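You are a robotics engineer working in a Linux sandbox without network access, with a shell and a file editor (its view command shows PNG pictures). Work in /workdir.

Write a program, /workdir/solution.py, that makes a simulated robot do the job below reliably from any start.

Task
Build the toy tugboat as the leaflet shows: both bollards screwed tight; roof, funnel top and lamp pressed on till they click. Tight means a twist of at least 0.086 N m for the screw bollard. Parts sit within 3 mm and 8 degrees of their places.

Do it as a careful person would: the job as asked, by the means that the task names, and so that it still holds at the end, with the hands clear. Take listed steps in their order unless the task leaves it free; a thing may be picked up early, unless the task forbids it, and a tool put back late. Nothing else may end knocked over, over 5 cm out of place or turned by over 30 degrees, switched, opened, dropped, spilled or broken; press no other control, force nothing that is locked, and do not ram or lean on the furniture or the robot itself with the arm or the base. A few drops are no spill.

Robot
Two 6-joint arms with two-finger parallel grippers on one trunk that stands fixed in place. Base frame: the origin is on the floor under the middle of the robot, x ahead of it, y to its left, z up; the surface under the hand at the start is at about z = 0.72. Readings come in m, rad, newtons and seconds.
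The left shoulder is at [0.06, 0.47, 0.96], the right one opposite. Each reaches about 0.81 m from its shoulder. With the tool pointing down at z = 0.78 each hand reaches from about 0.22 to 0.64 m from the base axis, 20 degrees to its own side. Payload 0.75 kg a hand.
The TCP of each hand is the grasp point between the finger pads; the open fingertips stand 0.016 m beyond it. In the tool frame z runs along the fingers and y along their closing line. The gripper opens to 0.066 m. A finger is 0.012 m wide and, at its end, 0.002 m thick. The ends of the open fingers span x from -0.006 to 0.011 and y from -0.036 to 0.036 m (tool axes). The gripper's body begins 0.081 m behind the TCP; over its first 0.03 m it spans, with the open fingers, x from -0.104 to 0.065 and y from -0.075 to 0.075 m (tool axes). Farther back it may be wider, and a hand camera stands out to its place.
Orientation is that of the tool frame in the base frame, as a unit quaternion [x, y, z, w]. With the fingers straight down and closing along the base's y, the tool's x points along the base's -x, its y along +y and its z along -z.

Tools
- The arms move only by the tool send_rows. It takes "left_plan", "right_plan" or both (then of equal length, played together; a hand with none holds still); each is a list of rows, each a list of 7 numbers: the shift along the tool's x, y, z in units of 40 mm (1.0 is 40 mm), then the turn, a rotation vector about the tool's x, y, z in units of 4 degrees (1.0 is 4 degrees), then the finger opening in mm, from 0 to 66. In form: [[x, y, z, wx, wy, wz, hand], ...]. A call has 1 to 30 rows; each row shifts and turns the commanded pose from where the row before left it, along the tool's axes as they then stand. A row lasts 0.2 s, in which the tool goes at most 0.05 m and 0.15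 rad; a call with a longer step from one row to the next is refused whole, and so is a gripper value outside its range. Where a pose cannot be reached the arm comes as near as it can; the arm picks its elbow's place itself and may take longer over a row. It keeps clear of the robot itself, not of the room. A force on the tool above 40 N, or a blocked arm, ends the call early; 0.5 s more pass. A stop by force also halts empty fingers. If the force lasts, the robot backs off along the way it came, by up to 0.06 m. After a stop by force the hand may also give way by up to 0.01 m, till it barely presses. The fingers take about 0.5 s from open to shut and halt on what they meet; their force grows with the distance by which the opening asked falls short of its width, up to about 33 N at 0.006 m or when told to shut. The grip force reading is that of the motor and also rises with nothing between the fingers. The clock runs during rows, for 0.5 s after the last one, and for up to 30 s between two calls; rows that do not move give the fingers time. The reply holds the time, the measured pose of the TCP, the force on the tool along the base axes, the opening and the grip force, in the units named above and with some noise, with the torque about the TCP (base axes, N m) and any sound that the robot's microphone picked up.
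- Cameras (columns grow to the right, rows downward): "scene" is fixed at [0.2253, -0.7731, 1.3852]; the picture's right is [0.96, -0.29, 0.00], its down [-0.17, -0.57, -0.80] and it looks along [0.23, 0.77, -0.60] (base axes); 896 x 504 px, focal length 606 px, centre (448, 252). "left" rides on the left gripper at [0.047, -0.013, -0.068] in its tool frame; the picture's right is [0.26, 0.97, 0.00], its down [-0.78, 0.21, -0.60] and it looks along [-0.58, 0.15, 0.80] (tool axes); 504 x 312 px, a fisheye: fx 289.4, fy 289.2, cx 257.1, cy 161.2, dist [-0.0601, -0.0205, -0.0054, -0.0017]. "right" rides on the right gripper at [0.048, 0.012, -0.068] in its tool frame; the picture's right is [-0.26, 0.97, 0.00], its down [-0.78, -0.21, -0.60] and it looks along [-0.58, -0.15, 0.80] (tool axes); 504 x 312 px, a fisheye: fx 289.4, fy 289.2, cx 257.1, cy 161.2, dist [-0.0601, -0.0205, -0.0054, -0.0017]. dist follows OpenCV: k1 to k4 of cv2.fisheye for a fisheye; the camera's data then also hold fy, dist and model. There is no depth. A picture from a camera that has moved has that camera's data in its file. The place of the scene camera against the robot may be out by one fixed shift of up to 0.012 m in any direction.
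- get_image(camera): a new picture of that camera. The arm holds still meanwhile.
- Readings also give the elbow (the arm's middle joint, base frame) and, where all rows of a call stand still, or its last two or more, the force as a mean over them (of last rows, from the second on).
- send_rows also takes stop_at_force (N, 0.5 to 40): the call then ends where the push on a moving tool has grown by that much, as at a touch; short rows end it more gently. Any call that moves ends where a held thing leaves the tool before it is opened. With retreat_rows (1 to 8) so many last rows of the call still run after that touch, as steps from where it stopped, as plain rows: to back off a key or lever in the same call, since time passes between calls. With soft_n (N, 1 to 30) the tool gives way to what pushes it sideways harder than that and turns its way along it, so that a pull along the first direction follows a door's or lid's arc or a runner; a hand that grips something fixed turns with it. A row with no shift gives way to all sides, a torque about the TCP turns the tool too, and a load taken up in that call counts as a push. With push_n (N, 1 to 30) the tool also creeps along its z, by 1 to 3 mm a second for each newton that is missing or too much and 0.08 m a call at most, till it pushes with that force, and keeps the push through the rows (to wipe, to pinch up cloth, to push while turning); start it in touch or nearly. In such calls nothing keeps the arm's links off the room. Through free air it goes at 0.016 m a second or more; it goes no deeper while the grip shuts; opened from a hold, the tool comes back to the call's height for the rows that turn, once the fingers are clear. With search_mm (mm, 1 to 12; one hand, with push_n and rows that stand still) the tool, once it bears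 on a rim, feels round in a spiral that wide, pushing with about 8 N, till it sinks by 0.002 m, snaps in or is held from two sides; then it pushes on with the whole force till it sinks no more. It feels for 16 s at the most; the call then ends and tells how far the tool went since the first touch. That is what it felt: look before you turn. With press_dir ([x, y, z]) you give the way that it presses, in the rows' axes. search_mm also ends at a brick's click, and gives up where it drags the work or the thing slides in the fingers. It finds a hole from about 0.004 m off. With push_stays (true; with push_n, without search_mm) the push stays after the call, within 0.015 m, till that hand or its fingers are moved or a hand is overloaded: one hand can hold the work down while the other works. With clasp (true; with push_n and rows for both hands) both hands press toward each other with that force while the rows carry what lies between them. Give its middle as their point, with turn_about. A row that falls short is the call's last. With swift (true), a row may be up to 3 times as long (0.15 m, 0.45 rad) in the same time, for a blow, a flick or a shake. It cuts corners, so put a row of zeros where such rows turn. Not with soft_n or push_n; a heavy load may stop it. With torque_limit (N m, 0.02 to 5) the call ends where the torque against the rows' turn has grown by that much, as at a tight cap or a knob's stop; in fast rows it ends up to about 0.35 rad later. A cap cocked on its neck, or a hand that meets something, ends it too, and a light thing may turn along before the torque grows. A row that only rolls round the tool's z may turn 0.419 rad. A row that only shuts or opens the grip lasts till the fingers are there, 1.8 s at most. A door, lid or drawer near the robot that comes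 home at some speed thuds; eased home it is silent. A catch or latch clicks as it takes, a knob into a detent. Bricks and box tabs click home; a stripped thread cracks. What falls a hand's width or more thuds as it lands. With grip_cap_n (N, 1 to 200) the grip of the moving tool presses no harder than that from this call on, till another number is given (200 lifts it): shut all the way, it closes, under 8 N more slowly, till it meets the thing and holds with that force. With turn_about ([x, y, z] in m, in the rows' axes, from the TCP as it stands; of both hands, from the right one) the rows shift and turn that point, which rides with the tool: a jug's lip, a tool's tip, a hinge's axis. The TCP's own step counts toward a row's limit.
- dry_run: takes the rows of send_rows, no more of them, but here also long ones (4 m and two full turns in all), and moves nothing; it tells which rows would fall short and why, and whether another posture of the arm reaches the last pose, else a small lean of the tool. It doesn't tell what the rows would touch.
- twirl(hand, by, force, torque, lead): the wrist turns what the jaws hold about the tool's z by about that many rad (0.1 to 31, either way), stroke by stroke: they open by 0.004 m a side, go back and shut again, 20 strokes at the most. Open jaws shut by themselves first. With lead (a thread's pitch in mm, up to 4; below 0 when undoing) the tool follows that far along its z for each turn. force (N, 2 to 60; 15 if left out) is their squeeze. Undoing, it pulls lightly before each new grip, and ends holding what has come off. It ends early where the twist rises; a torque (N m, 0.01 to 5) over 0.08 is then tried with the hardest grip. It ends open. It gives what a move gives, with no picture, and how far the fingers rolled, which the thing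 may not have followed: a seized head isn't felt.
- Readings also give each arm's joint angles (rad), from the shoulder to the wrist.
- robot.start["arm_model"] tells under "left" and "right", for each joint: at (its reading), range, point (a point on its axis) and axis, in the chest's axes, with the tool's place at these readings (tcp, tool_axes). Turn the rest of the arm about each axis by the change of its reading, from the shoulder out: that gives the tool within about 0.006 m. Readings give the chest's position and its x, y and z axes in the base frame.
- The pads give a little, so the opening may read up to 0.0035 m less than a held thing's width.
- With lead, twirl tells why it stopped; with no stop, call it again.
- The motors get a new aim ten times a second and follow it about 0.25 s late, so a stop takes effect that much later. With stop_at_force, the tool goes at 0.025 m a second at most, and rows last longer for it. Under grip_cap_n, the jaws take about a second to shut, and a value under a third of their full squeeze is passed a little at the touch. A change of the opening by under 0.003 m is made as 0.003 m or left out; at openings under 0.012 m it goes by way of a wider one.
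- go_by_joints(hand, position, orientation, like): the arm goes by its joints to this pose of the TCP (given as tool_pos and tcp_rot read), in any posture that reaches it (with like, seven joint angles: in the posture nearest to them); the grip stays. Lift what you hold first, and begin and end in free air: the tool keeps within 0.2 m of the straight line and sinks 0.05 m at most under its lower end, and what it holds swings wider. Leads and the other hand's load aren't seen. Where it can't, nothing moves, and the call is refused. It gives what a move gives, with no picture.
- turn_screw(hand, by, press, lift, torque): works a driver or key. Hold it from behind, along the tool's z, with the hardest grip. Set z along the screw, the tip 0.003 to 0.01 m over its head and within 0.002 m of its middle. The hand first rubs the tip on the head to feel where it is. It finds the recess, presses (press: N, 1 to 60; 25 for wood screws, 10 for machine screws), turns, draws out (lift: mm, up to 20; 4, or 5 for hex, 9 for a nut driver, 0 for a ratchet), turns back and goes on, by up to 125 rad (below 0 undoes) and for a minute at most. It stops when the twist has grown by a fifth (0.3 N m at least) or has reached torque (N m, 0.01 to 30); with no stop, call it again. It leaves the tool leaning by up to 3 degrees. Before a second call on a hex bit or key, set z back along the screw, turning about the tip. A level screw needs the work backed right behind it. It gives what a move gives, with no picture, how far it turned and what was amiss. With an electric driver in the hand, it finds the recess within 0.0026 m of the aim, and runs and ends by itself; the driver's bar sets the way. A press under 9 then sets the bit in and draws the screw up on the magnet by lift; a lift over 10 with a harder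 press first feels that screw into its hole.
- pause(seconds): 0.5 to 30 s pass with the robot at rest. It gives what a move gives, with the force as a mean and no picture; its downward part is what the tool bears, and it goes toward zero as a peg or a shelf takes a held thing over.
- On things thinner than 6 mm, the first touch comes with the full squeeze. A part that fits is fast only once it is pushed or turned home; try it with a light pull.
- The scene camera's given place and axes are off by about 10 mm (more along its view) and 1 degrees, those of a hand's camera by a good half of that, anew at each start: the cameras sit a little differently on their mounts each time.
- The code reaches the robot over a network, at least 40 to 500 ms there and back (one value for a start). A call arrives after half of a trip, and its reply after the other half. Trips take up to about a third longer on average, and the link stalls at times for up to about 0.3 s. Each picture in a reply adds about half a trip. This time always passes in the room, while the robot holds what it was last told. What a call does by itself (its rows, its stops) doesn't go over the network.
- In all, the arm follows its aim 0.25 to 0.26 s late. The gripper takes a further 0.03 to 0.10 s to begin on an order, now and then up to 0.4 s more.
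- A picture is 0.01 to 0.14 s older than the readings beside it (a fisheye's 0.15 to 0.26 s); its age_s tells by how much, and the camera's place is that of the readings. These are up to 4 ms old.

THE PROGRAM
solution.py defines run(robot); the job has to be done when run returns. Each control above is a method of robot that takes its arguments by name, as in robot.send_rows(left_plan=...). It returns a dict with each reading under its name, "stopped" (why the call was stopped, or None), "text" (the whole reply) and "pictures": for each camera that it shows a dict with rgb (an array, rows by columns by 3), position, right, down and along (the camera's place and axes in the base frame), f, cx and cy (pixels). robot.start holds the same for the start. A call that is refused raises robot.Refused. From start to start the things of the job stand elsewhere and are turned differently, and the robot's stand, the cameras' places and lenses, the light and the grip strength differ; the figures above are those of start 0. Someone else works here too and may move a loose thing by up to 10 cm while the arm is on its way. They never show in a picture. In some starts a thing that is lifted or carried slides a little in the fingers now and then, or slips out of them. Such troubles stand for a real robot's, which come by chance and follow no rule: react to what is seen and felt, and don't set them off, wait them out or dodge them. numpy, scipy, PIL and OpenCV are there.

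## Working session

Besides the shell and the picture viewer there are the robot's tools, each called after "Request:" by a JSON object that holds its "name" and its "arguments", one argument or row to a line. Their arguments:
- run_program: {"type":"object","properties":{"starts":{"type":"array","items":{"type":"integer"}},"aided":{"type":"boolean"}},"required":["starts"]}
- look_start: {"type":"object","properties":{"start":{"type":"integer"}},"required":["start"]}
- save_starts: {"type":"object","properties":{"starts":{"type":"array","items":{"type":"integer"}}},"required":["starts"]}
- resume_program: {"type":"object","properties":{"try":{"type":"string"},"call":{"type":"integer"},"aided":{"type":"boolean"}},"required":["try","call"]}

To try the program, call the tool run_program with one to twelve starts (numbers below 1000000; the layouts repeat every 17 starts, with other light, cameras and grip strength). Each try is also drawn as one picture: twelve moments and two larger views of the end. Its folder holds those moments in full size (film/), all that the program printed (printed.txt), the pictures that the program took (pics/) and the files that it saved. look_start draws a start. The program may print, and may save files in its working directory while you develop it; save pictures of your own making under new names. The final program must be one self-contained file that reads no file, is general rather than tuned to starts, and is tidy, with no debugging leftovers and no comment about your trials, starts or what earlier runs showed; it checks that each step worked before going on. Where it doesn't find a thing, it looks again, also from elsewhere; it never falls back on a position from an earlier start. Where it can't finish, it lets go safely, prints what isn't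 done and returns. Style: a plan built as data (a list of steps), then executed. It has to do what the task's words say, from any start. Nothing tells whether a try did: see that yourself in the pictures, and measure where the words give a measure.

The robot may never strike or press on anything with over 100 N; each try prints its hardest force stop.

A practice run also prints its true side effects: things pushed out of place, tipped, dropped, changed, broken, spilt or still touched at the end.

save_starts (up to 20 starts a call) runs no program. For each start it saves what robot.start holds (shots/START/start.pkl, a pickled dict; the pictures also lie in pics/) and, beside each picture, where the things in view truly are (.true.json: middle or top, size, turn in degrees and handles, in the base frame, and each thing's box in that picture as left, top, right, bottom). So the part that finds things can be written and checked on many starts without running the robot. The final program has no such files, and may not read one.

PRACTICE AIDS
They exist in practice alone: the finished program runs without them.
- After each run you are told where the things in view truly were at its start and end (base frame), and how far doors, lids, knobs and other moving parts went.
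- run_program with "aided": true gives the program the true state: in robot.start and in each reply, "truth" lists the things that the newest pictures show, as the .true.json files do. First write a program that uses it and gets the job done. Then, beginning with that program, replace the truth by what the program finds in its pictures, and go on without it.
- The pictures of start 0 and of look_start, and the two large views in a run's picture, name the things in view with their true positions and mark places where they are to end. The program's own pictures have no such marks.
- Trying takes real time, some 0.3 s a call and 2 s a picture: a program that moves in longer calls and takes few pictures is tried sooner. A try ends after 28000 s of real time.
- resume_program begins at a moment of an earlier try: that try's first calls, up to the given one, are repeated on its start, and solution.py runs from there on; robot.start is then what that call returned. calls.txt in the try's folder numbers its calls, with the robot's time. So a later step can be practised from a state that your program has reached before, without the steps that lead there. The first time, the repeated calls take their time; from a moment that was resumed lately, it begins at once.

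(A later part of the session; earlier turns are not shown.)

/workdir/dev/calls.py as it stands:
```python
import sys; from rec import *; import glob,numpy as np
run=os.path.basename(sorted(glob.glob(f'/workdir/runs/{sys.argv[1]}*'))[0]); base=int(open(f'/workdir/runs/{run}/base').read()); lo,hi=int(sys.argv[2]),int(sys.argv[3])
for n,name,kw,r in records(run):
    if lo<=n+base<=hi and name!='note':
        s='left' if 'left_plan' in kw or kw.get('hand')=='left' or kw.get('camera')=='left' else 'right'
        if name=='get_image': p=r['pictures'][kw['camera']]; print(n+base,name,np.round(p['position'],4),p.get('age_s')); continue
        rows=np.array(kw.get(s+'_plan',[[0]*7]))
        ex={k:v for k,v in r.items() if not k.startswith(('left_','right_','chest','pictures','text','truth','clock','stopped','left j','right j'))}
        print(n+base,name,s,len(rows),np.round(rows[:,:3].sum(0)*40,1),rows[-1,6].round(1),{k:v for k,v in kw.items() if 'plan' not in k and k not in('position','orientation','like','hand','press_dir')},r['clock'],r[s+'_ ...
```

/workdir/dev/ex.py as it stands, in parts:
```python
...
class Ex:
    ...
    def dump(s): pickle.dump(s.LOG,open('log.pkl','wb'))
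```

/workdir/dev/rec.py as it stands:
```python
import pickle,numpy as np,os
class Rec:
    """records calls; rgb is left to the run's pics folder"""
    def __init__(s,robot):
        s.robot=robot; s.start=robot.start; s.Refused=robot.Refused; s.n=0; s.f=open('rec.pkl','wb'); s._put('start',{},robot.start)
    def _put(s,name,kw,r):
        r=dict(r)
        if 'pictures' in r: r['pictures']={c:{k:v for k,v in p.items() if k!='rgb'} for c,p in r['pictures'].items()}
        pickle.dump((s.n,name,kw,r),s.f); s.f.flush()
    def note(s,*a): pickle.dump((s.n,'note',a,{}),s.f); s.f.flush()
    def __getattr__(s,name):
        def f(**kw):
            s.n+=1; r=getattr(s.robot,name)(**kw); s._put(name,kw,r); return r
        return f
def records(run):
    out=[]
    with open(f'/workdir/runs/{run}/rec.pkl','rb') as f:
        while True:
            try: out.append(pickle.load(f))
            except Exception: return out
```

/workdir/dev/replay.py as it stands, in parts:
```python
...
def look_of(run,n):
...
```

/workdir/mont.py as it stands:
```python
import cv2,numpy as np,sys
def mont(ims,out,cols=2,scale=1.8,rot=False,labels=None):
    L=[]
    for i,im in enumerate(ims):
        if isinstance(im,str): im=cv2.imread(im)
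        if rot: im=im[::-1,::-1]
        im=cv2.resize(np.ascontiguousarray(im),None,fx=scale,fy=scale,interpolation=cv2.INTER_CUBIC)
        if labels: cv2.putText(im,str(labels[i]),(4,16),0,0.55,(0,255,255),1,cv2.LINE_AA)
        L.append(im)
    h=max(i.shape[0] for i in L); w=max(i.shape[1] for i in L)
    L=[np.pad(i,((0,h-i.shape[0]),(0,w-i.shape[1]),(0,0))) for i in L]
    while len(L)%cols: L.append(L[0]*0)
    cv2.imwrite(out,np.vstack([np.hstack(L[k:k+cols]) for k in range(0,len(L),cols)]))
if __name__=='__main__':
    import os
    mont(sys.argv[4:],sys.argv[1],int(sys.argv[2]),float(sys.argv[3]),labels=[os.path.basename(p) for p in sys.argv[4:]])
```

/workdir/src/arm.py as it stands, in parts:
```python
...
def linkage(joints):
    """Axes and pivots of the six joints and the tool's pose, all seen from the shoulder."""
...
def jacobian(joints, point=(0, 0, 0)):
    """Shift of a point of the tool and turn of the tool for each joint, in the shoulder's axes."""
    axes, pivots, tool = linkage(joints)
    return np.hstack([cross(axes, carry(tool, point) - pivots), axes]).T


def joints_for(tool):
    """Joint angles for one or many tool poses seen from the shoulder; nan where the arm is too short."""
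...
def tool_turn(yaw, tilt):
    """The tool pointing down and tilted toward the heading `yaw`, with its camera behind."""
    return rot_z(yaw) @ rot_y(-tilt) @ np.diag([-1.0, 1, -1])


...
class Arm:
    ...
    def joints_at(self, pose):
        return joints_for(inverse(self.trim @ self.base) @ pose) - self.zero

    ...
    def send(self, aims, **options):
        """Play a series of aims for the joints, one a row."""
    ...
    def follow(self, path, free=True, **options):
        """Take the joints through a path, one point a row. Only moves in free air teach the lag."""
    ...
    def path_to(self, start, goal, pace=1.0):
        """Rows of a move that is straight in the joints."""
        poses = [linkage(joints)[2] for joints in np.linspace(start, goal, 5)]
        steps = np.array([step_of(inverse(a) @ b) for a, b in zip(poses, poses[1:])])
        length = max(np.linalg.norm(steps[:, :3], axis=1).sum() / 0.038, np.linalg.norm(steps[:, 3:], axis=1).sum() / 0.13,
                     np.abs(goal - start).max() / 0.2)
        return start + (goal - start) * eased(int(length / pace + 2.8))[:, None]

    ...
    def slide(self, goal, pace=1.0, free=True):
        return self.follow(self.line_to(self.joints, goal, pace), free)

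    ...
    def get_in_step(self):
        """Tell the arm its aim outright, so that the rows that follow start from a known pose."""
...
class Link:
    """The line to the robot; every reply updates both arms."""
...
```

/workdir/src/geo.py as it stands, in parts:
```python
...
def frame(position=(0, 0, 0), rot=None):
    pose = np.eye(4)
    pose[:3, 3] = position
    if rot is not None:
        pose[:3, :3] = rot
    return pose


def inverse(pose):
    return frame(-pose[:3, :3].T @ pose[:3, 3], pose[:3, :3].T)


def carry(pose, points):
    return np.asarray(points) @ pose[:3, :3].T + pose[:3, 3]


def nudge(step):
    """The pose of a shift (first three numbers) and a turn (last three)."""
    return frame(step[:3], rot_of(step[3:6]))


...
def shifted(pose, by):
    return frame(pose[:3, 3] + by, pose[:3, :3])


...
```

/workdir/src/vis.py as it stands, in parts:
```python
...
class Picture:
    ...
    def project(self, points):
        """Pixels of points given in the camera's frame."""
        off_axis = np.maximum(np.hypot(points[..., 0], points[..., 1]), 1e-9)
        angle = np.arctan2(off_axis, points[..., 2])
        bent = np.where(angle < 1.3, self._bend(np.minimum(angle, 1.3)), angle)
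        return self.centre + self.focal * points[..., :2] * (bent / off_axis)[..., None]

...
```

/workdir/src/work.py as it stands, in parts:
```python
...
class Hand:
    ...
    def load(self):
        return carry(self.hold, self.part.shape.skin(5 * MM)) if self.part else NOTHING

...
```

```bash
cd /workdir; sed -n '/^ 564 white/,/^ 644 ==/p' runs/021*/log.txt | cut -c1-110; sed -n '/^ 502 cabin/,/^ 530 ==/p' runs/021*/log.txt | cut -c1-110
```

```text
 564 white funnel ring right tilt 35.00 toll 1.90 
 566   look 0.92/450 trim [-1.6 0.3 -1.5 0.3 -0.1 0.0] part 0.83/200 [0.3 0.1 0.0 -0.0 -0.0 0.6] o0566
 568     steer 0.00 [0.7 1.8 10.6] 1.91 owed 0.00 F [0.2 -0.4 0.0]
 569     steer 0.00 [0.7 -0.6 11.1] 0.93 owed 0.50 F [-2.1 -1.1 1.4]
 570     steer 9.65 [0.2 -0.0 2.4] 0.33 owed 1.44 F [0.0 -1.7 0.9]
 571     steer 1.20 [0.1 0.4 0.8] 0.49 owed 1.00 F [0.2 -0.3 2.0]
 572   gripped 28.50 29.60 [0.5 0.7]
 573     in hand 3 0.54 [-3.1 -0.4 -0.2 0.0 -0.3 0.1]
 573   look 0.86/317 trim [-1.0 0.6 -0.7 0.3 -0.1 0.1] o0573
 576     in hand 1 0.48 [0.0 -0.0 0.1 -0.1 0.3 0.0]
 576   look 0.69/1326 trim [-1.2 1.0 -0.0 0.0 -0.1 -0.1] o0576
 578     in hand 1 0.43 [0.0 0.0 -0.0 0.0 0.1 -0.0]
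 578   look 0.63/1265 trim [-1.7 1.1 -0.4 0.0 -0.2 -0.1] o0578
 578   host [0.1 -0.0 0.0 0.0 -0.0 -0.1]
 579     steer 0.00 [-1.7 1.1 41.7] 2.07 owed 0.04 F [-1.7 -2.6 0.2]
 580     steer 0.00 [0.8 -1.1 40.7] 1.37 owed 0.00 F [-2.7 -3.5 1.4]
 581     steer 0.00 [0.1 0.5 40.3] 0.55 owed 0.00 F [-3.8 -3.3 -0.2]
 582     steer 2.50 [0.9 1.2 40.9] 1.48 owed 3.12 F [-0.7 -1.3 1.2]
 583     steer 1.38 [-1.1 -1.2 38.1] 1.62 owed 1.71 F [-4.0 -4.0 -0.2]
 584     steer 2.48 [0.2 0.3 33.6] 0.34 owed 0.00 F [-0.2 0.6 0.0]
 585     steer 5.00 [0.4 -0.4 29.9] 0.57 owed 1.27 F [-3.2 -4.6 0.1]
 586     steer 5.00 [0.5 1.5 28.4] 1.57 owed 4.76 F [-1.3 -0.7 1.1]
 587     steer 0.00 [-0.5 0.2 26.7] 0.57 owed 3.03 F [-1.0 -1.4 1.6]
 588     steer 1.47 [-0.4 -0.1 25.2] 0.38 owed 3.02 F [-2.7 -3.2 0.0]
 589     steer 1.48 [0.4 0.6 23.8] 0.69 owed 3.15 F [-0.2 0.3 0.7]
 590     steer 1.35 [0.2 0.7 22.8] 0.76 owed 3.45 F [-2.2 -1.7 0.4]
 591     steer 1.05 [-0.5 0.7 20.9] 0.83 owed 2.63 F [1.5 3.4 -0.4]
 592     steer 1.37 [0.5 -0.5 19.6] 0.72 owed 2.70 F [-0.6 -1.3 1.4]
 593     steer 1.30 [0.3 -0.0 19.7] 0.32 owed 4.08 F [-0.3 1.2 0.5]
 594     steer 0.42 [0.3 0.2 18.1] 0.38 owed 2.89 F [1.7 3.4 0.9]
 595     steer 1.20 [-0.3 -0.0 18.4] 0.28 owed 4.37 F [-0.2 0.0 1.2]
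 596     steer 0.13 [-0.1 1.1 15.6] 1.15 owed 1.70 F [2.2 3.9 0.4]
 597     steer 5.00 [-0.1 -0.2 10.8] 0.25 owed 1.94 F [1.9 4.1 1.8]
 598     steer 5.00 [-0.4 0.0 4.2] 0.36 owed 0.37 F [1.0 1.3 -0.2]
 599     steer 5.00 [0.6 0.5 2.9] 0.81 owed 4.08 F [-0.2 1.8 1.5]
 600     steer 0.42 [-0.8 0.4 1.5] 0.86 owed 3.02 F [1.4 3.2 2.1]
 602   opened 34.30 34.60 [-0.9 1.5 1.2]
 604   seated True 1.45 0.66/152 [-0.2 0.4 1.2 -1.5 -1.4 0.1] o0604
 604 == saved white funnel ring
 604 upper red funnel ring right tilt -40.00 toll 2.09 
 606   look 0.62/283 trim [0.1 -0.3 1.7 0.1 0.2 -0.4] part 0.70/217 [-1.0 0.5 -0.0 -0.0 -0.0 1.8] o0606
 608     steer 0.00 [0.9 1.4 14.9] 1.72 owed 3.41 F [-1.3 -0.2 0.7]
 609     steer 0.00 [0.5 0.7 14.6] 0.90 owed 3.13 F [-0.2 0.6 0.9]
 610     steer 2.87 [-0.4 0.5 11.9] 0.74 owed 3.26 F [-0.7 -0.8 0.0]
 611     steer 2.74 [0.5 -0.1 9.5] 0.73 owed 3.69 F [0.0 0.3 2.0]
 612     steer 2.31 [-0.4 -0.9 6.8] 1.06 owed 3.27 F [-0.4 -0.1 1.5]
 613     steer 2.55 [0.7 1.2 5.3] 1.35 owed 4.35 F [-0.4 -0.6 0.4]
 614     steer 1.20 [-0.6 -0.8 3.3] 1.05 owed 3.54 F [-1.8 -1.2 1.6]
 615     steer 1.20 [0.8 0.6 2.1] 1.09 owed 3.54 F [0.0 0.1 -0.1]
 616     steer 1.20 [-0.7 0.2 1.4] 0.86 owed 4.02 F [0.2 0.0 1.4]
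 617   gripped 28.90 29.60 [0.7 1.2]
 618     in hand 3 0.46 [1.3 0.0 0.1 -0.2 -0.1 -0.0]
 618   look 0.60/248 trim [0.1 -0.5 1.4 0.1 0.1 -0.4] o0618
 622     in hand 1 0.44 [-0.2 0.1 0.6 -0.3 -0.0 -0.0]
 622   look 0.73/975 trim [1.2 -1.5 1.5 0.4 -0.1 0.1] o0622
 624     in hand 1 0.44 [0.1 -0.0 0.3 -0.0 0.1 0.0]
 624   look 0.69/1181 trim [1.3 -1.5 1.5 0.3 -0.0 0.1] o0624
 624   host [0.0 -0.0 0.0 -0.0 0.0 0.0]
 625     steer 0.00 [-1.7 0.1 27.5] 1.72 owed 0.00 F [-1.5 -3.0 0.6]
 626     steer 0.00 [0.5 1.7 29.3] 1.72 owed 1.88 F [1.2 1.2 -0.4]
 627     steer 0.00 [-0.9 -1.5 27.4] 1.72 owed 0.00 F [-1.5 -3.1 1.0]
 628     steer 1.20 [0.5 1.6 26.1] 1.67 owed 0.00 F [1.1 1.9 1.0]
 629     steer 0.00 [-0.6 -1.2 23.6] 1.33 owed 0.00 F [-1.8 -2.9 -0.2]
 630     steer 0.00 [0.9 -0.0 25.1] 0.86 owed 1.43 F [1.6 0.2 0.2]
 631     steer 2.50 [-1.1 -0.3 22.1] 1.14 owed 0.96 F [-3.2 -4.8 -0.3]
 632     steer 1.20 [1.5 1.4 22.3] 2.01 owed 2.37 F [-0.3 -0.3 0.8]
 633     steer 1.20 [-0.5 -0.1 18.6] 0.54 owed 0.00 F [0.8 1.7 0.0]
 634     steer 5.00 [-0.1 -0.4 15.5] 0.44 owed 1.94 F [-2.1 -3.0 -0.2]
 635     steer 5.00 [-0.3 -0.0 9.9] 0.32 owed 1.37 F [-3.0 -4.1 -0.4]
 636     steer 5.00 [-0.1 1.2 5.9] 1.20 owed 2.37 F [-0.2 -1.0 0.2]
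 637     steer 1.63 [-0.3 -0.0 3.9] 0.27 owed 2.00 F [-1.3 -3.7 1.3]
 638     steer 4.93 [0.8 1.1 2.4] 1.36 owed 5.41 F [0.1 -0.5 2.4]
 639     steer 0.00 [1.0 1.5 2.5] 1.81 owed 5.46 F [0.2 0.8 3.4]
 640     steer 0.00 [1.4 0.3 2.2] 1.47 owed 5.19 F [-0.1 -0.2 4.0]
 642   opened 34.70 34.60 [-0.4 2.4 0.9]
 644   seated True 2.19 0.62/158 [-1.5 0.4 0.4 0.2 2.1 0.0] o0644
 644 == saved upper red funnel ring
 502 cabin right tilt 30.00 toll 3.28 
 505   look 0.79/278 trim [-0.4 -0.2 -1.4 0.1 0.1 -0.3] part 0.69/545 [0.5 0.5 -0.0 0.0 0.0 0.2] o0505
 507     steer 0.00 [1.2 1.4 20.3] 1.90 owed 0.00 F [-0.7 -0.5 1.0]
 508     steer 0.00 [-0.7 -0.7 18.5] 1.02 owed 0.00 F [-0.5 -0.5 1.2]
 509     steer 10.00 [0.3 0.6 9.3] 0.64 owed 0.79 F [-0.1 -0.1 0.7]
 510     steer 7.48 [0.1 0.5 1.3] 0.59 owed 0.31 F [0.9 -0.5 1.0]
 511   gripped 55.00 55.70 [0.4 1.1]
 512     in hand 3 0.59 [-0.4 0.0 -0.1 0.8 -1.1 0.1]
 512   look 0.78/185 trim [-1.7 -0.5 -0.4 0.3 0.1 -0.4] o0512
 515     in hand 1 0.47 [-0.2 -0.1 -0.1 -0.1 -0.5 0.2]
 515   look 0.90/119 trim [-0.4 1.3 -1.0 0.3 -0.1 -0.1] o0515
 517     in hand 1 0.59 [0.1 0.0 0.0 0.0 -0.8 -0.0]
 517   look 0.89/284 trim [-1.1 0.1 0.8 0.3 -0.1 -0.2] o0517
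 517   host [0.0 -0.0 0.0 0.0 0.0 0.4]
 518     steer 0.00 [-0.5 0.0 3.9] 0.62 owed 0.00 F [8.3 7.9 0.1]
 519     steer 0.00 [-0.6 -0.2 6.5] 0.62 owed 2.60 F [1.9 -0.5 -2.4]
 520     steer 0.00 [-0.6 0.0 10.2] 0.70 owed 6.29 F [-2.1 -1.3 -0.7]
 521     steer 0.00 [-0.7 -0.3 4.6] 0.78 owed 0.71 F [-0.4 0.7 -2.9]
 522     steer 5.00 [0.7 1.4 6.1] 1.61 owed 7.19 F [2.3 1.7 -0.8]
 523     steer 0.00 [0.2 -0.0 6.5] 0.29 owed 7.60 F [1.7 2.2 -0.1]
 524     steer 0.00 [-0.4 1.0 4.2] 1.25 owed 5.31 F [2.8 2.8 -0.3]
 525     steer 0.00 [-1.2 -1.0 0.2] 1.63 owed 1.32 F [3.5 3.7 -0.5]
 526     steer 1.93 [-0.3 -0.2 2.0] 0.44 owed 5.05 F [-0.9 -2.0 -1.0]
 528   opened 60.80 60.70 [-0.3 -0.0 0.1]
 530   seated True 2.05 0.77/549 [1.2 -0.2 0.2 0.2 0.5 -0.0] o0530
 530 == saved cabin
```

```bash
cd /workdir/dev; cat > t31.py <<'E'
from replay import *
ims=[]
for n in (564,530,604):
    shot,parts=look_of('021',n); cab=[p for p in parts if p.kind is CABIN_BOX][0]
    px=shot.picture.project(carry(inverse(shot.camera)@cab.pose,np.array([(POST*MM,0,0.08)])))[0]
    x0,y0=int(px[0])-35,max(int(px[1])-35,0)
    im=cv2.resize(shot.picture.soft[y0:y0+70,x0:x0+70],None,fx=6,fy=6,interpolation=cv2.INTER_CUBIC)
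    im=np.clip((im-70)*2,0,255).astype(np.uint8)[...,::-1].copy()
    for r,z in ((5.75,77.6),(4.5,85.3),(3,86.8)):
        a=np.linspace(0,6.28,24); P=np.column_stack([POST+r*np.cos(a),r*np.sin(a),z+0*a])*MM
        for q in shot.picture.project(carry(inverse(shot.camera)@cab.pose,P)): cv2.circle(im,tuple(((q-(x0,y0)+0.5)*6).astype(int).tolist()),1,(0,0,255),-1)
    ims.append(im)
cv2.imwrite('/workdir/v/a.png',np.hstack([cv2.resize(i,(420,420)) for i in ims]))
E
python3 t31.py
```

```text
(no output)
```

View /workdir/v/a.png

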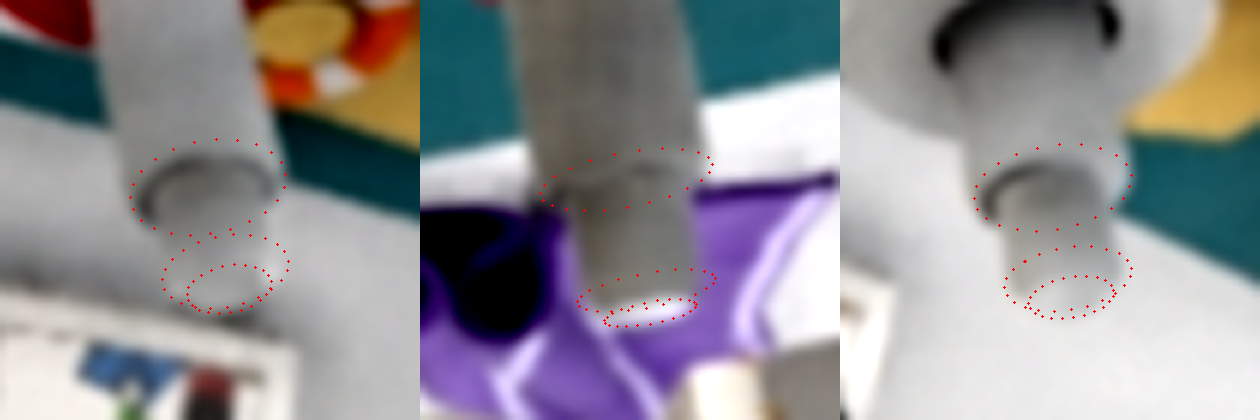

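```bash
cd /workdir; python3 dev/calls.py 021 516 521 | cut -c1-200; cat > solution.py <<'E'
import sys; sys.path[:0]=['/workdir/src','/workdir/dev']
from harness import *
VAR={0:(12,(1,-1,.7,-.7,.4,-.4,0)),1:(20,(1,-1,.7,-.7,.4,-.4,0)),2:(10,(1,1,-.7,-.7,.3,0)),3:(12,(-1,-1,0,0)),4:(18,(1,-.8,.5,0)),5:(16,(1,-.8,.55,-.35,0)),6:(0,(0,0,0)),7:(25,(1,-.7,.4,-.2,0))}
def run(robot):
    v=int(os.getcwd().split('start')[-1]); amp,pat=VAR[v]; pat=np.array(pat)*amp*1e-3
    link=Link(robot); arm=link.arms[0]; rng=np.random.default_rng(1); out=[]
    arm.get_in_step()
    for pos,yaw,tilt in (((0.46,-0.1,0.93),0.7,0.0),((0.46,0.09,0.93),0.9,0.6),((0.33,-0.25,0.9),0.2,-0.2)):
        goal=frame(pos,tool_turn(yaw,tilt))
        arm.follow(arm.path_to(arm.joints,arm.joints_at(shifted(goal,UP*0.03)))); arm.slide(goal)
        for k in range(14):
            step=np.r_[0,0,0,rng.normal(0,0.004,3)]
            if k%4==3: step=arm.joints_at(shifted(arm.pose,-UP*0.003))-arm.joints; step[0]=0
            way=arm.way*(1,1,1,0,0,0); start=arm.aim+arm.lag(arm.joints,arm.way)-arm.lag(arm.joints,way); arm.way=way
            before=arm.joints.copy(); aim0=arm.aim.copy()
            progress=np.minimum(np.arange(1,len(pat)+1)/min(3,len(pat)),1)
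            arm.send(start+step*progress[:,None]+pat[:,None]*np.array([0,0,0,1,1,1.5]))
            out.append((k,step,before,arm.joints.copy(),arm.aim.copy()))
        before=arm.joints.copy(); arm.send([arm.aim]*5); out.append((-1,step*0,before,arm.joints.copy(),arm.aim.copy()))
    pickle.dump(out,open('out.pkl','wb'))
E
```

```text
516 send_rows right 6 [ 2.4 -0.7 28.2] 0.0 {} 1006.1 [0.4605, 0.0693, 0.8344] 0.055 [0.0, -0.3, -0.4] [-0.02, 0.08, 0.02] None 
517 get_image [ 0.446  -0.0056  0.8693] 0.162
518 send_rows right 9 [ 0.   1.  -0.2] 0.0 {} 1008.8 [0.46, 0.0694, 0.8244] 0.055 [8.3, 7.9, 0.1] [0.05, -0.12, -0.04] None 
519 send_rows right 9 [ 0.1 -0.3 -0.2] 0.0 {} 1011.2 [0.4599, 0.0692, 0.827] 0.055 [1.9, -0.5, -2.4] [0.09, -0.13, -0.15] None 
520 send_rows right 9 [-0.2 -0.3 -0.2] 0.0 {} 1013.6 [0.4598, 0.0695, 0.8307] 0.055 [-2.1, -1.3, -0.7] [0.01, -0.13, -0.1] None 
521 send_rows right 9 [ 0.1 -0.3 -0.4] 0.0 {} 1016.0 [0.4597, 0.0691, 0.8251] 0.055 [-0.4, 0.7, -2.9] [0.11, -0.04, -0.04] None 
```

Request:
{"name": "run_program", "arguments": {
  "starts": [0,1,2,3,4,5,6,7],
  "aided": true
}}

```text
start 0: the program ran to its end; ended at 106 s after 52 calls; force stops 0; side effects: none; picture: runs/023_start0/film.png
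truly, at the start (base frame, m): ballast weight middle [0.657, 0.278, 0.738], turned -46.0 degrees; ballast weight middle [0.437, 0.101, 0.738], turned 76.0 degrees; toy tug deck middle [0.405, -0.065, 0.737], turned -89.0 degrees; toy tug cabin middle [0.643, -0.291, 0.771], turned 94.0 degrees; wheelhouse middle [0.535, -0.27, 0.746], turned -88.0 degrees; red funnel ring middle [0.399, -0.253, 0.735], turned 101.0 degrees; white funnel ring middle [0.462, -0.255, 0.735], turned 86.0 degrees; red funnel ring middle [0.614, -0.373, 0.735], turned -7.0 degrees; toy mast middle [0.375, -0.292, 0.761], turned -83.0 degrees; pennant middle [0.366, -0.332, 0.737], turned 140.0 degrees; life ring middle [0.408, 0.252, 0.733], turned -85.0 degrees; toy barrel middle [0.519, 0.124, 0.742], turned -102.0 degrees; life ring middle [0.47, 0.157, 0.733], turned 39.0 degrees; toy barrel middle [0.37, 0.118, 0.742], turned -95.0 degrees; paddle wheel middle [0.61, 0.18, 0.751], turned -76.0 degrees; screw bollard middle [0.475, 0.266, 0.738], turned 16.0 degrees
truly, at the end (base frame, m): ballast weight middle [0.657, 0.278, 0.738], turned -46.0 degrees; ballast weight middle [0.437, 0.101, 0.738], turned 76.0 degrees; toy tug deck middle [0.405, -0.065, 0.737], turned -89.0 degrees; toy tug cabin middle [0.643, -0.291, 0.771], turned 94.0 degrees; wheelhouse middle [0.535, -0.27, 0.746], turned -88.0 degrees; red funnel ring middle [0.399, -0.253, 0.735], turned 101.0 degrees; white funnel ring middle [0.462, -0.255, 0.735], turned 86.0 degrees; red funnel ring middle [0.614, -0.373, 0.735], turned -7.0 degrees; toy mast middle [0.375, -0.292, 0.761], turned -83.0 degrees; pennant middle [0.366, -0.332, 0.737], turned 140.0 degrees; life ring middle [0.408, 0.252, 0.733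], turned -85.0 degrees; toy barrel middle [0.519, 0.124, 0.742], turned -102.0 degrees; life ring middle [0.47, 0.157, 0.733], turned 39.0 degrees; toy barrel middle [0.37, 0.118, 0.742], turned -95.0 degrees; paddle wheel middle [0.61, 0.18, 0.751], turned -76.0 degrees; screw bollard middle [0.475, 0.266, 0.738], turned 16.0 degrees

start 1: the program ran to its end; ended at 100 s after 52 calls; force stops 0; side effects: none; picture: runs/023_start1/film.png
truly, at the start (base frame, m): ballast weight middle [0.569, 0.376, 0.738], turned 92.0 degrees; ballast weight middle [0.345, 0.267, 0.738], turned 82.0 degrees; toy tug deck middle [0.355, 0.035, 0.737], turned -89.0 degrees; toy tug cabin middle [0.582, -0.277, 0.771], turned 68.0 degrees; wheelhouse middle [0.485, -0.17, 0.746], turned -88.0 degrees; red funnel ring middle [0.389, -0.212, 0.735], turned -137.0 degrees; white funnel ring middle [0.287, -0.132, 0.735], turned -12.0 degrees; red funnel ring middle [0.374, -0.286, 0.735], turned 46.0 degrees; toy mast middle [0.325, -0.192, 0.761], turned -83.0 degrees; pennant middle [0.594, -0.143, 0.737], turned -27.0 degrees; life ring middle [0.356, 0.377, 0.733], turned -117.0 degrees; toy barrel middle [0.523, 0.228, 0.742], turned -24.0 degrees; life ring middle [0.411, 0.339, 0.733], turned -21.0 degrees; toy barrel middle [0.3, 0.311, 0.742], turned -54.0 degrees; paddle wheel middle [0.487, 0.299, 0.751], turned -34.0 degrees; screw bollard middle [0.285, 0.38, 0.738], turned -15.0 degrees
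truly, at the end (base frame, m): ballast weight middle [0.569, 0.376, 0.738], turned 92.0 degrees; ballast weight middle [0.345, 0.267, 0.738], turned 82.0 degrees; toy tug deck middle [0.355, 0.035, 0.737], turned -89.0 degrees; toy tug cabin middle [0.582, -0.277, 0.771], turned 68.0 degrees; wheelhouse middle [0.485, -0.17, 0.746], turned -88.0 degrees; red funnel ring middle [0.389, -0.212, 0.735], turned -137.0 degrees; white funnel ring middle [0.287, -0.132, 0.735], turned -12.0 degrees; red funnel ring middle [0.374, -0.286, 0.735], turned 46.0 degrees; toy mast middle [0.325, -0.192, 0.761], turned -83.0 degrees; pennant middle [0.594, -0.143, 0.737], turned -27.0 degrees; life ring middle [0.356, 0.377, 0.733], turned -117.0 degrees; toy barrel middle [0.523, 0.228, 0.742], turned -24.0 degrees; life ring middle [0.411, 0.339, 0.733], turned -21.0 degrees; toy barrel middle [0.3, 0.311, 0.742], turned -54.0 degrees; paddle wheel middle [0.487, 0.299, 0.751], turned -34.0 degrees; screw bollard middle [0.285, 0.38, 0.738], turned -15.0 degrees

start 2: the program ran to its end; ended at 92 s after 52 calls; force stops 0; side effects: none; picture: runs/023_start2/film.png
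truly, at the start (base frame, m): ballast weight middle [0.56, 0.228, 0.738], turned -50.0 degrees; ballast weight middle [0.505, 0.298, 0.738], turned 143.0 degrees; toy tug deck middle [0.305, 0.085, 0.737], turned -89.0 degrees; toy tug cabin middle [0.534, -0.188, 0.771], turned -126.0 degrees; wheelhouse middle [0.564, -0.022, 0.746], turned -97.0 degrees; red funnel ring middle [0.464, -0.098, 0.735], turned 79.0 degrees; white funnel ring middle [0.377, -0.206, 0.735], turned -84.0 degrees; red funnel ring middle [0.297, -0.239, 0.735], turned -114.0 degrees; toy mast middle [0.275, -0.142, 0.761], turned -83.0 degrees; pennant middle [0.232, -0.257, 0.737], turned 94.0 degrees; life ring middle [0.512, 0.426, 0.733], turned 161.0 degrees; toy barrel middle [0.427, 0.288, 0.742], turned -32.0 degrees; life ring middle [0.261, 0.328, 0.733], turned -161.0 degrees; toy barrel middle [0.443, 0.333, 0.742], turned 110.0 degrees; paddle wheel middle [0.342, 0.297, 0.751], turned 179.0 degrees; screw bollard middle [0.335, 0.426, 0.738], turned 132.0 degrees
truly, at the end (base frame, m): ballast weight middle [0.56, 0.228, 0.738], turned -50.0 degrees; ballast weight middle [0.505, 0.298, 0.738], turned 143.0 degrees; toy tug deck middle [0.305, 0.085, 0.737], turned -89.0 degrees; toy tug cabin middle [0.534, -0.188, 0.771], turned -126.0 degrees; wheelhouse middle [0.564, -0.022, 0.746], turned -97.0 degrees; red funnel ring middle [0.464, -0.098, 0.735], turned 79.0 degrees; white funnel ring middle [0.377, -0.206, 0.735], turned -84.0 degrees; red funnel ring middle [0.297, -0.239, 0.735], turned -114.0 degrees; toy mast middle [0.275, -0.142, 0.761], turned -83.0 degrees; pennant middle [0.232, -0.257, 0.737], turned 94.0 degrees; life ring middle [0.512, 0.426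, 0.733], turned 161.0 degrees; toy barrel middle [0.427, 0.288, 0.742], turned -32.0 degrees; life ring middle [0.261, 0.328, 0.733], turned -161.0 degrees; toy barrel middle [0.443, 0.333, 0.742], turned 110.0 degrees; paddle wheel middle [0.342, 0.297, 0.751], turned 179.0 degrees; screw bollard middle [0.335, 0.426, 0.738], turned 132.0 degrees

start 3: the program ran to its end; ended at 89 s after 52 calls; force stops 0; side effects: none; picture: runs/023_start3/film.png
truly, at the start (base frame, m): ballast weight middle [0.297, 0.378, 0.738], turned -10.0 degrees; ballast weight middle [0.453, 0.274, 0.738], turned -101.0 degrees; toy tug deck middle [0.355, 0.035, 0.737], turned -89.0 degrees; toy tug cabin middle [0.575, -0.23, 0.771], turned -88.0 degrees; wheelhouse middle [0.395, -0.146, 0.746], turned -171.0 degrees; red funnel ring middle [0.281, -0.19, 0.735], turned -113.0 degrees; white funnel ring middle [0.28, -0.287, 0.735], turned 59.0 degrees; red funnel ring middle [0.608, -0.084, 0.735], turned -30.0 degrees; toy mast middle [0.325, -0.192, 0.761], turned -83.0 degrees; pennant middle [0.453, -0.162, 0.737], turned 50.0 degrees; life ring middle [0.353, 0.37, 0.733], turned -30.0 degrees; toy barrel middle [0.555, 0.247, 0.742], turned 93.0 degrees; life ring middle [0.399, 0.264, 0.733], turned 136.0 degrees; toy barrel middle [0.332, 0.286, 0.742], turned 87.0 degrees; paddle wheel middle [0.534, 0.327, 0.751], turned 25.0 degrees; screw bollard middle [0.607, 0.196, 0.738], turned -49.0 degrees
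truly, at the end (base frame, m): ballast weight middle [0.297, 0.378, 0.738], turned -10.0 degrees; ballast weight middle [0.453, 0.274, 0.738], turned -101.0 degrees; toy tug deck middle [0.355, 0.035, 0.737], turned -89.0 degrees; toy tug cabin middle [0.575, -0.23, 0.771], turned -88.0 degrees; wheelhouse middle [0.395, -0.146, 0.746], turned -171.0 degrees; red funnel ring middle [0.281, -0.19, 0.735], turned -113.0 degrees; white funnel ring middle [0.28, -0.287, 0.735], turned 59.0 degrees; red funnel ring middle [0.608, -0.084, 0.735], turned -30.0 degrees; toy mast middle [0.325, -0.192, 0.761], turned -83.0 degrees; pennant middle [0.453, -0.162, 0.737], turned 50.0 degrees; life ring middle [0.353, 0.37, 0.733], turned -30.0 degrees; toy barrel middle [0.555, 0.247, 0.742], turned 93.0 degrees; life ring middle [0.399, 0.264, 0.733], turned 136.0 degrees; toy barrel middle [0.332, 0.286, 0.742], turned 87.0 degrees; paddle wheel middle [0.534, 0.327, 0.751], turned 25.0 degrees; screw bollard middle [0.607, 0.196, 0.738], turned -49.0 degrees

start 4: the program ran to its end; ended at 81 s after 52 calls; force stops 0; side effects: none; picture: runs/023_start4/film.png
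truly, at the start (base frame, m): ballast weight middle [0.59, 0.372, 0.738], turned 28.0 degrees; ballast weight middle [0.353, 0.279, 0.738], turned -167.0 degrees; toy tug deck middle [0.405, 0.035, 0.737], turned -89.0 degrees; toy tug cabin middle [0.625, -0.23, 0.771], turned -88.0 degrees; wheelhouse middle [0.547, -0.192, 0.746], turned -1.0 degrees; red funnel ring middle [0.455, -0.155, 0.735], turned -86.0 degrees; white funnel ring middle [0.458, -0.265, 0.735], turned 72.0 degrees; red funnel ring middle [0.404, -0.279, 0.735], turned -176.0 degrees; toy mast middle [0.375, -0.192, 0.761], turned -83.0 degrees; pennant middle [0.348, -0.243, 0.737], turned -55.0 degrees; life ring middle [0.38, 0.345, 0.733], turned -91.0 degrees; toy barrel middle [0.378, 0.234, 0.742], turned 37.0 degrees; life ring middle [0.436, 0.28, 0.733], turned 70.0 degrees; toy barrel middle [0.556, 0.32, 0.742], turned -20.0 degrees; paddle wheel middle [0.62, 0.292, 0.751], turned -18.0 degrees; screw bollard middle [0.51, 0.363, 0.738], turned -120.0 degrees
truly, at the end (base frame, m): ballast weight middle [0.59, 0.372, 0.738], turned 28.0 degrees; ballast weight middle [0.353, 0.279, 0.738], turned -167.0 degrees; toy tug deck middle [0.405, 0.035, 0.737], turned -89.0 degrees; toy tug cabin middle [0.625, -0.23, 0.771], turned -88.0 degrees; wheelhouse middle [0.547, -0.192, 0.746], turned -1.0 degrees; red funnel ring middle [0.455, -0.155, 0.735], turned -86.0 degrees; white funnel ring middle [0.458, -0.265, 0.735], turned 72.0 degrees; red funnel ring middle [0.404, -0.279, 0.735], turned -176.0 degrees; toy mast middle [0.375, -0.192, 0.761], turned -83.0 degrees; pennant middle [0.348, -0.243, 0.737], turned -55.0 degrees; life ring middle [0.38, 0.345, 0.733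], turned -91.0 degrees; toy barrel middle [0.378, 0.234, 0.742], turned 37.0 degrees; life ring middle [0.436, 0.28, 0.733], turned 70.0 degrees; toy barrel middle [0.556, 0.32, 0.742], turned -20.0 degrees; paddle wheel middle [0.62, 0.292, 0.751], turned -18.0 degrees; screw bollard middle [0.51, 0.363, 0.738], turned -120.0 degrees

start 5: the program ran to its end; ended at 83 s after 52 calls; force stops 0; side effects: none; picture: runs/023_start5/film.png
truly, at the start (base frame, m): ballast weight middle [0.552, -0.019, 0.738], turned 179.0 degrees; ballast weight middle [0.388, 0.139, 0.738], turned 5.0 degrees; toy tug deck middle [0.305, -0.115, 0.737], turned -89.0 degrees; toy tug cabin middle [0.538, -0.407, 0.771], turned 121.0 degrees; wheelhouse middle [0.435, -0.32, 0.746], turned -88.0 degrees; red funnel ring middle [0.548, -0.299, 0.735], turned -75.0 degrees; white funnel ring middle [0.355, -0.429, 0.735], turned -89.0 degrees; red funnel ring middle [0.391, -0.373, 0.735], turned -99.0 degrees; toy mast middle [0.275, -0.342, 0.761], turned -83.0 degrees; pennant middle [0.338, -0.339, 0.737], turned 134.0 degrees; life ring middle [0.405, 0.199, 0.733], turned -137.0 degrees; toy barrel middle [0.344, 0.109, 0.742], turned 0.0 degrees; life ring middle [0.28, 0.127, 0.733], turned -83.0 degrees; toy barrel middle [0.27, 0.068, 0.742], turned -95.0 degrees; paddle wheel middle [0.525, 0.165, 0.751], turned -89.0 degrees; screw bollard middle [0.501, 0.22, 0.738], turned 5.0 degrees
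truly, at the end (base frame, m): ballast weight middle [0.388, 0.139, 0.738], turned 5.0 degrees; toy tug deck middle [0.305, -0.115, 0.737], turned -89.0 degrees; toy tug cabin middle [0.538, -0.407, 0.771], turned 121.0 degrees; wheelhouse middle [0.435, -0.32, 0.746], turned -88.0 degrees; red funnel ring middle [0.548, -0.299, 0.735], turned -75.0 degrees; white funnel ring middle [0.355, -0.429, 0.735], turned -89.0 degrees; red funnel ring middle [0.391, -0.373, 0.735], turned -99.0 degrees; toy mast middle [0.275, -0.342, 0.761], turned -83.0 degrees; pennant middle [0.338, -0.339, 0.737], turned 134.0 degrees; life ring middle [0.405, 0.199, 0.733], turned -137.0 degrees; toy barrel middle [0.344, 0.109, 0.742], turned 0.0 degrees; life ring middle [0.28, 0.127, 0.733], turned -83.0 degrees; toy barrel middle [0.27, 0.068, 0.742], turned -95.0 degrees; paddle wheel middle [0.525, 0.165, 0.751], turned -89.0 degrees; screw bollard middle [0.501, 0.22, 0.738], turned 5.0 degrees; screw bollard middle [0.514, 0.109, 0.738], turned -63.0 degrees

start 6: the program ran to its end; ended at 71 s after 52 calls; force stops 0; side effects: none; picture: runs/023_start6/film.png
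truly, at the start (base frame, m): ballast weight middle [0.439, 0.4, 0.738], turned -72.0 degrees; ballast weight middle [0.494, 0.351, 0.738], turned 28.0 degrees; toy tug deck middle [0.355, 0.085, 0.737], turned -89.0 degrees; toy tug cabin middle [0.604, -0.178, 0.771], turned 75.0 degrees; wheelhouse middle [0.316, -0.208, 0.746], turned 53.0 degrees; red funnel ring middle [0.603, 0.049, 0.735], turned 18.0 degrees; white funnel ring middle [0.422, -0.245, 0.735], turned 5.0 degrees; red funnel ring middle [0.418, -0.161, 0.735], turned -124.0 degrees; toy mast middle [0.325, -0.142, 0.761], turned -83.0 degrees; pennant middle [0.31, -0.073, 0.737], turned -3.0 degrees; life ring middle [0.33, 0.395, 0.733], turned -91.0 degrees; toy barrel middle [0.38, 0.268, 0.742], turned -95.0 degrees; life ring middle [0.344, 0.335, 0.733], turned 62.0 degrees; toy barrel middle [0.297, 0.308, 0.742], turned -17.0 degrees; paddle wheel middle [0.55, 0.337, 0.751], turned 1.0 degrees; screw bollard middle [0.611, 0.42, 0.738], turned 32.0 degrees
truly, at the end (base frame, m): ballast weight middle [0.439, 0.4, 0.738], turned -72.0 degrees; ballast weight middle [0.494, 0.351, 0.738], turned 28.0 degrees; toy tug deck middle [0.355, 0.085, 0.737], turned -89.0 degrees; toy tug cabin middle [0.604, -0.178, 0.771], turned 75.0 degrees; wheelhouse middle [0.316, -0.208, 0.746], turned 53.0 degrees; red funnel ring middle [0.603, 0.049, 0.735], turned 18.0 degrees; white funnel ring middle [0.422, -0.245, 0.735], turned 5.0 degrees; red funnel ring middle [0.418, -0.161, 0.735], turned -124.0 degrees; toy mast middle [0.325, -0.142, 0.761], turned -83.0 degrees; pennant middle [0.31, -0.073, 0.737], turned -3.0 degrees; life ring middle [0.33, 0.395, 0.733], turned -91.0 degrees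; toy barrel middle [0.38, 0.268, 0.742], turned -95.0 degrees; life ring middle [0.344, 0.335, 0.733], turned 62.0 degrees; toy barrel middle [0.297, 0.308, 0.742], turned -17.0 degrees; paddle wheel middle [0.55, 0.337, 0.751], turned 1.0 degrees; screw bollard middle [0.611, 0.42, 0.738], turned 32.0 degrees

start 7: the program ran to its end; ended at 96 s after 52 calls; force stops 0; side effects: none; picture: runs/023_start7/film.png
truly, at the start (base frame, m): ballast weight middle [0.466, 0.221, 0.738], turned 65.0 degrees; ballast weight middle [0.435, 0.125, 0.738], turned -84.0 degrees; toy tug deck middle [0.275, -0.079, 0.737], turned 101.0 degrees; toy tug cabin middle [0.525, -0.38, 0.771], turned -88.0 degrees; wheelhouse middle [0.457, -0.326, 0.746], turned -90.0 degrees; red funnel ring middle [0.352, -0.284, 0.735], turned -163.0 degrees; white funnel ring middle [0.373, -0.446, 0.735], turned -74.0 degrees; red funnel ring middle [0.322, -0.347, 0.735], turned -39.0 degrees; toy mast middle [0.275, -0.342, 0.761], turned -83.0 degrees; pennant middle [0.239, -0.386, 0.737], turned 65.0 degrees; life ring middle [0.28, 0.195, 0.733], turned -91.0 degrees; toy barrel middle [0.517, 0.078, 0.742], turned -145.0 degrees; life ring middle [0.401, 0.189, 0.733], turned -163.0 degrees; toy barrel middle [0.334, 0.096, 0.742], turned 125.0 degrees; paddle wheel middle [0.54, 0.158, 0.751], turned 172.0 degrees; screw bollard middle [0.341, 0.21, 0.738], turned -74.0 degrees
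truly, at the end (base frame, m): ballast weight middle [0.466, 0.221, 0.738], turned 65.0 degrees; ballast weight middle [0.435, 0.125, 0.738], turned -84.0 degrees; toy tug deck middle [0.275, -0.079, 0.737], turned 101.0 degrees; toy tug cabin middle [0.525, -0.38, 0.771], turned -88.0 degrees; wheelhouse middle [0.457, -0.326, 0.746], turned -90.0 degrees; red funnel ring middle [0.352, -0.284, 0.735], turned -163.0 degrees; white funnel ring middle [0.373, -0.446, 0.735], turned -74.0 degrees; red funnel ring middle [0.322, -0.347, 0.735], turned -39.0 degrees; toy mast middle [0.275, -0.342, 0.761], turned -83.0 degrees; pennant middle [0.239, -0.386, 0.737], turned 65.0 degrees; life ring middle [0.28, 0.195, 0.733], turned -91.0 degrees; toy barrel middle [0.517, 0.078, 0.742], turned -145.0 degrees; life ring middle [0.401, 0.189, 0.733], turned -163.0 degrees; toy barrel middle [0.334, 0.096, 0.742], turned 125.0 degrees; paddle wheel middle [0.54, 0.158, 0.751], turned 172.0 degrees; screw bollard middle [0.341, 0.21, 0.738], turned -74.0 degrees
```

```bash
cd /workdir/dev; cat > t32.py <<'E'
from harness import *
for v in range(8):
    out=pickle.load(open(f'/workdir/runs/023_start{v}/out.pkl','rb'))
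    E=[];D=[];F=[];C=[];res=[]
    for k,step,b,a,aim in out:
        J=jacobian(b,PAD)[:3]; e=(a-b-step)
        if k==-1: C.append(J@e*1000)
        elif k==0: F.append(J@e*1000)
        elif k%4==3: D.append(J@e*1000)
        else: E.append(np.r_[J@e*1000,e[3:]*1000,e[:3]*1000])
        if k>0: res.append((a-aim)[3:]*1000)
    print(v,'lat rms',np.sqrt(np.mean(np.square(E),0)),'drop',np.mean(D,0),np.std(D,0),'first',np.linalg.norm(F,axis=1),'creep',np.linalg.norm(C,axis=1),'res',np.mean(res,0))
from rec import records
R=records('021_start2'); st=pickle.load(open('/workdir/runs/021_start2/state0502.pkl','rb')); aim=st['arms'][0]['aim']; T=linkage(aim)[2]
for n,name,kw,r in R:
    if 502<n+459<=527 and name=='send_rows' and 'right_plan' in kw:
        for row in kw['right_plan']: T=T@nudge(np.r_[np.array(row[:3])*.04,np.radians(row[3:6])*4])
        q=np.array(r['right_joint angles'])[[0,1,3,4,5,6]]
        if n+459>508: print(n+459,q,(q-joints_for(T))*1000,T[:3,3]*1000+(60,-470,960),r['right_tool_pos'])
E
python3 t32.py
```

```text
0 lat rms [0.63 0.47 1.11 2.17 4.53 2.43 0.52 1.1  3.47] drop [0.26 0.49 1.31] [0.56 0.69 0.77] first [2.01 2.95 2.8 ] creep [0.14 0.53 0.31] res [-1.17  0.63 -4.01]
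1 lat rms [0.8  0.96 2.25 2.04 4.95 2.43 0.71 1.05 5.96] drop [0.3  0.18 1.01] [1.01 0.94 2.09] first [1.4  3.81 2.78] creep [0.66 0.6  0.1 ] res [-1.55  4.62 -3.34]
2 lat rms [0.71 0.76 1.47 3.37 4.72 4.18 0.55 1.13 4.2 ] drop [0.32 0.28 0.98] [0.39 0.69 1.47] first [1.4  1.82 2.09] creep [0.51 0.42 0.1 ] res [ 1.61 -0.77 -4.77]
3 lat rms [0.64 0.69 0.82 2.95 4.13 4.28 0.4  0.93 2.69] drop [0.09 0.27 1.19] [0.71 0.57 2.15] first [3.1  2.63 3.48] creep [0.23 0.22 0.24] res [-2.66 -0.53 -5.62]
4 lat rms [0.89 0.86 2.67 2.43 4.97 2.57 0.31 1.22 7.71] drop [0.39 0.88 1.91] [0.63 0.87 1.76] first [3.42 2.18 3.75] creep [0.1  0.78 0.1 ] res [0.49 4.37 1.61]
5 lat rms [0.59 0.74 0.71 3.49 4.57 2.69 0.44 0.74 2.21] drop [0.51 0.59 1.51] [0.49 0.66 0.75] first [3.6  2.05 1.64] creep [0.25 0.1  0.33] res [-1.22 -1.98 -1.15]
6 lat rms [0.86 0.92 1.38 3.7  5.1  2.83 0.43 0.99 3.77] drop [0.36 0.72 1.77] [0.56 0.48 1.46] first [2.32 2.38 2.44] creep [0.01 1.21 0.64] res [0.5  1.83 0.6 ]
7 lat rms [0.66 0.68 0.79 2.35 4.77 2.53 0.46 0.91 2.16] drop [0.62 0.62 1.85] [0.65 0.56 1.28] first [1.17 3.02 1.74] creep [0.25 0.23 0.24] res [-0.75  4.18 -0.89]
509 [ 0.43  0.69  1.63  0.65  0.42 -0.99] [-12.81  26.87 -10.31   6.47  11.55 -21.39] [ 534.46 -188.86  788.39] [0.5348, -0.195, 0.7769]
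510 [ 0.43  0.71  1.63  0.67  0.41 -1.  ] [-12.81  28.1  -10.31   7.04   9.91 -19.83] [ 534.33 -189.53  780.88] [0.5347, -0.1951, 0.7689]
511 [ 0.43  0.71  1.62  0.67  0.41 -1.  ] [-12.81  28.1  -12.31   6.04  10.91 -16.83] [ 534.33 -189.53  780.88] [0.5346, -0.1953, 0.7687]
513 [ 0.42  0.64  1.65  0.61  0.46 -0.95] [ -8.1   53.32 -18.02  -6.46  17.05  -6.72] [ 534.12 -198.61  817.51] [0.5305, -0.2029, 0.7929]
514 [ 0.81  1.02  0.66  0.42  1.1  -0.82] [-12.05  26.17   2.08   2.49  11.47  -8.53] [456.86  64.89 880.  ] [0.4594, 0.0571, 0.8613]
516 [ 0.83  1.14  0.5   0.39  1.14 -0.79] [-12.14  34.74  -8.56   1.69  14.98  -9.73] [457.69  77.64 854.71] [0.4605, 0.0693, 0.8344]
518 [ 0.83  1.16  0.51  0.4   1.12 -0.8 ] [-12.14  48.74  -2.56   3.01  -5.16 -17.17] [456.78  77.69 854.74] [0.46, 0.0694, 0.8244]
519 [ 0.83  1.15  0.52  0.4   1.12 -0.8 ] [-12.14  39.74   2.44   2.71  -1.78 -14.56] [457.19  77.66 854.72] [0.4599, 0.0692, 0.827]
520 [ 0.83  1.15  0.5   0.39  1.13 -0.8 ] [-12.14  39.74  -8.56   1.58  12.54 -13.07] [457.64  77.83 854.82] [0.4598, 0.0695, 0.8307]
521 [ 0.83  1.15  0.53  0.4   1.11 -0.8 ] [-12.14  39.74  12.44   5.58  -4.77 -18.93] [458.13  77.79 854.81] [0.4597, 0.0691, 0.8251]
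522 [ 0.83  1.16  0.49  0.39  1.13 -0.8 ] [-12.14  44.33 -18.56   3.32  16.64 -12.74] [458.88  78.22 849.83] [0.4609, 0.0707, 0.8266]
523 [ 0.83  1.16  0.5   0.39  1.13 -0.79] [-10.14  40.33 -15.56  -3.3   15.35  -9.38] [458.    77.46 849.35] [0.46, 0.07, 0.827]
524 [ 0.83  1.16  0.5   0.38  1.13 -0.79] [ -8.14  42.33 -13.56  -2.9    7.36  -5.19] [458.21  76.5  848.78] [0.4598, 0.07, 0.8247]
525 [ 0.83  1.15  0.53  0.39  1.11 -0.8 ] [ -8.14  37.33  12.44   4.43  -7.03 -13.19] [458.93  77.   849.08] [0.4596, 0.0694, 0.8207]
526 [ 0.83  1.16  0.52  0.39  1.11 -0.8 ] [ -8.14  35.02   4.44   1.96   4.94 -10.38] [459.48  77.23 847.17] [0.4598, 0.0695, 0.8225]
527 [ 0.83  1.16  0.52  0.39  1.11 -0.8 ] [ -7.92  36.13  -1.29   2.86   6.08 -11.06] [459.37  76.85 846.59] [0.4597, 0.0696, 0.8225]
```

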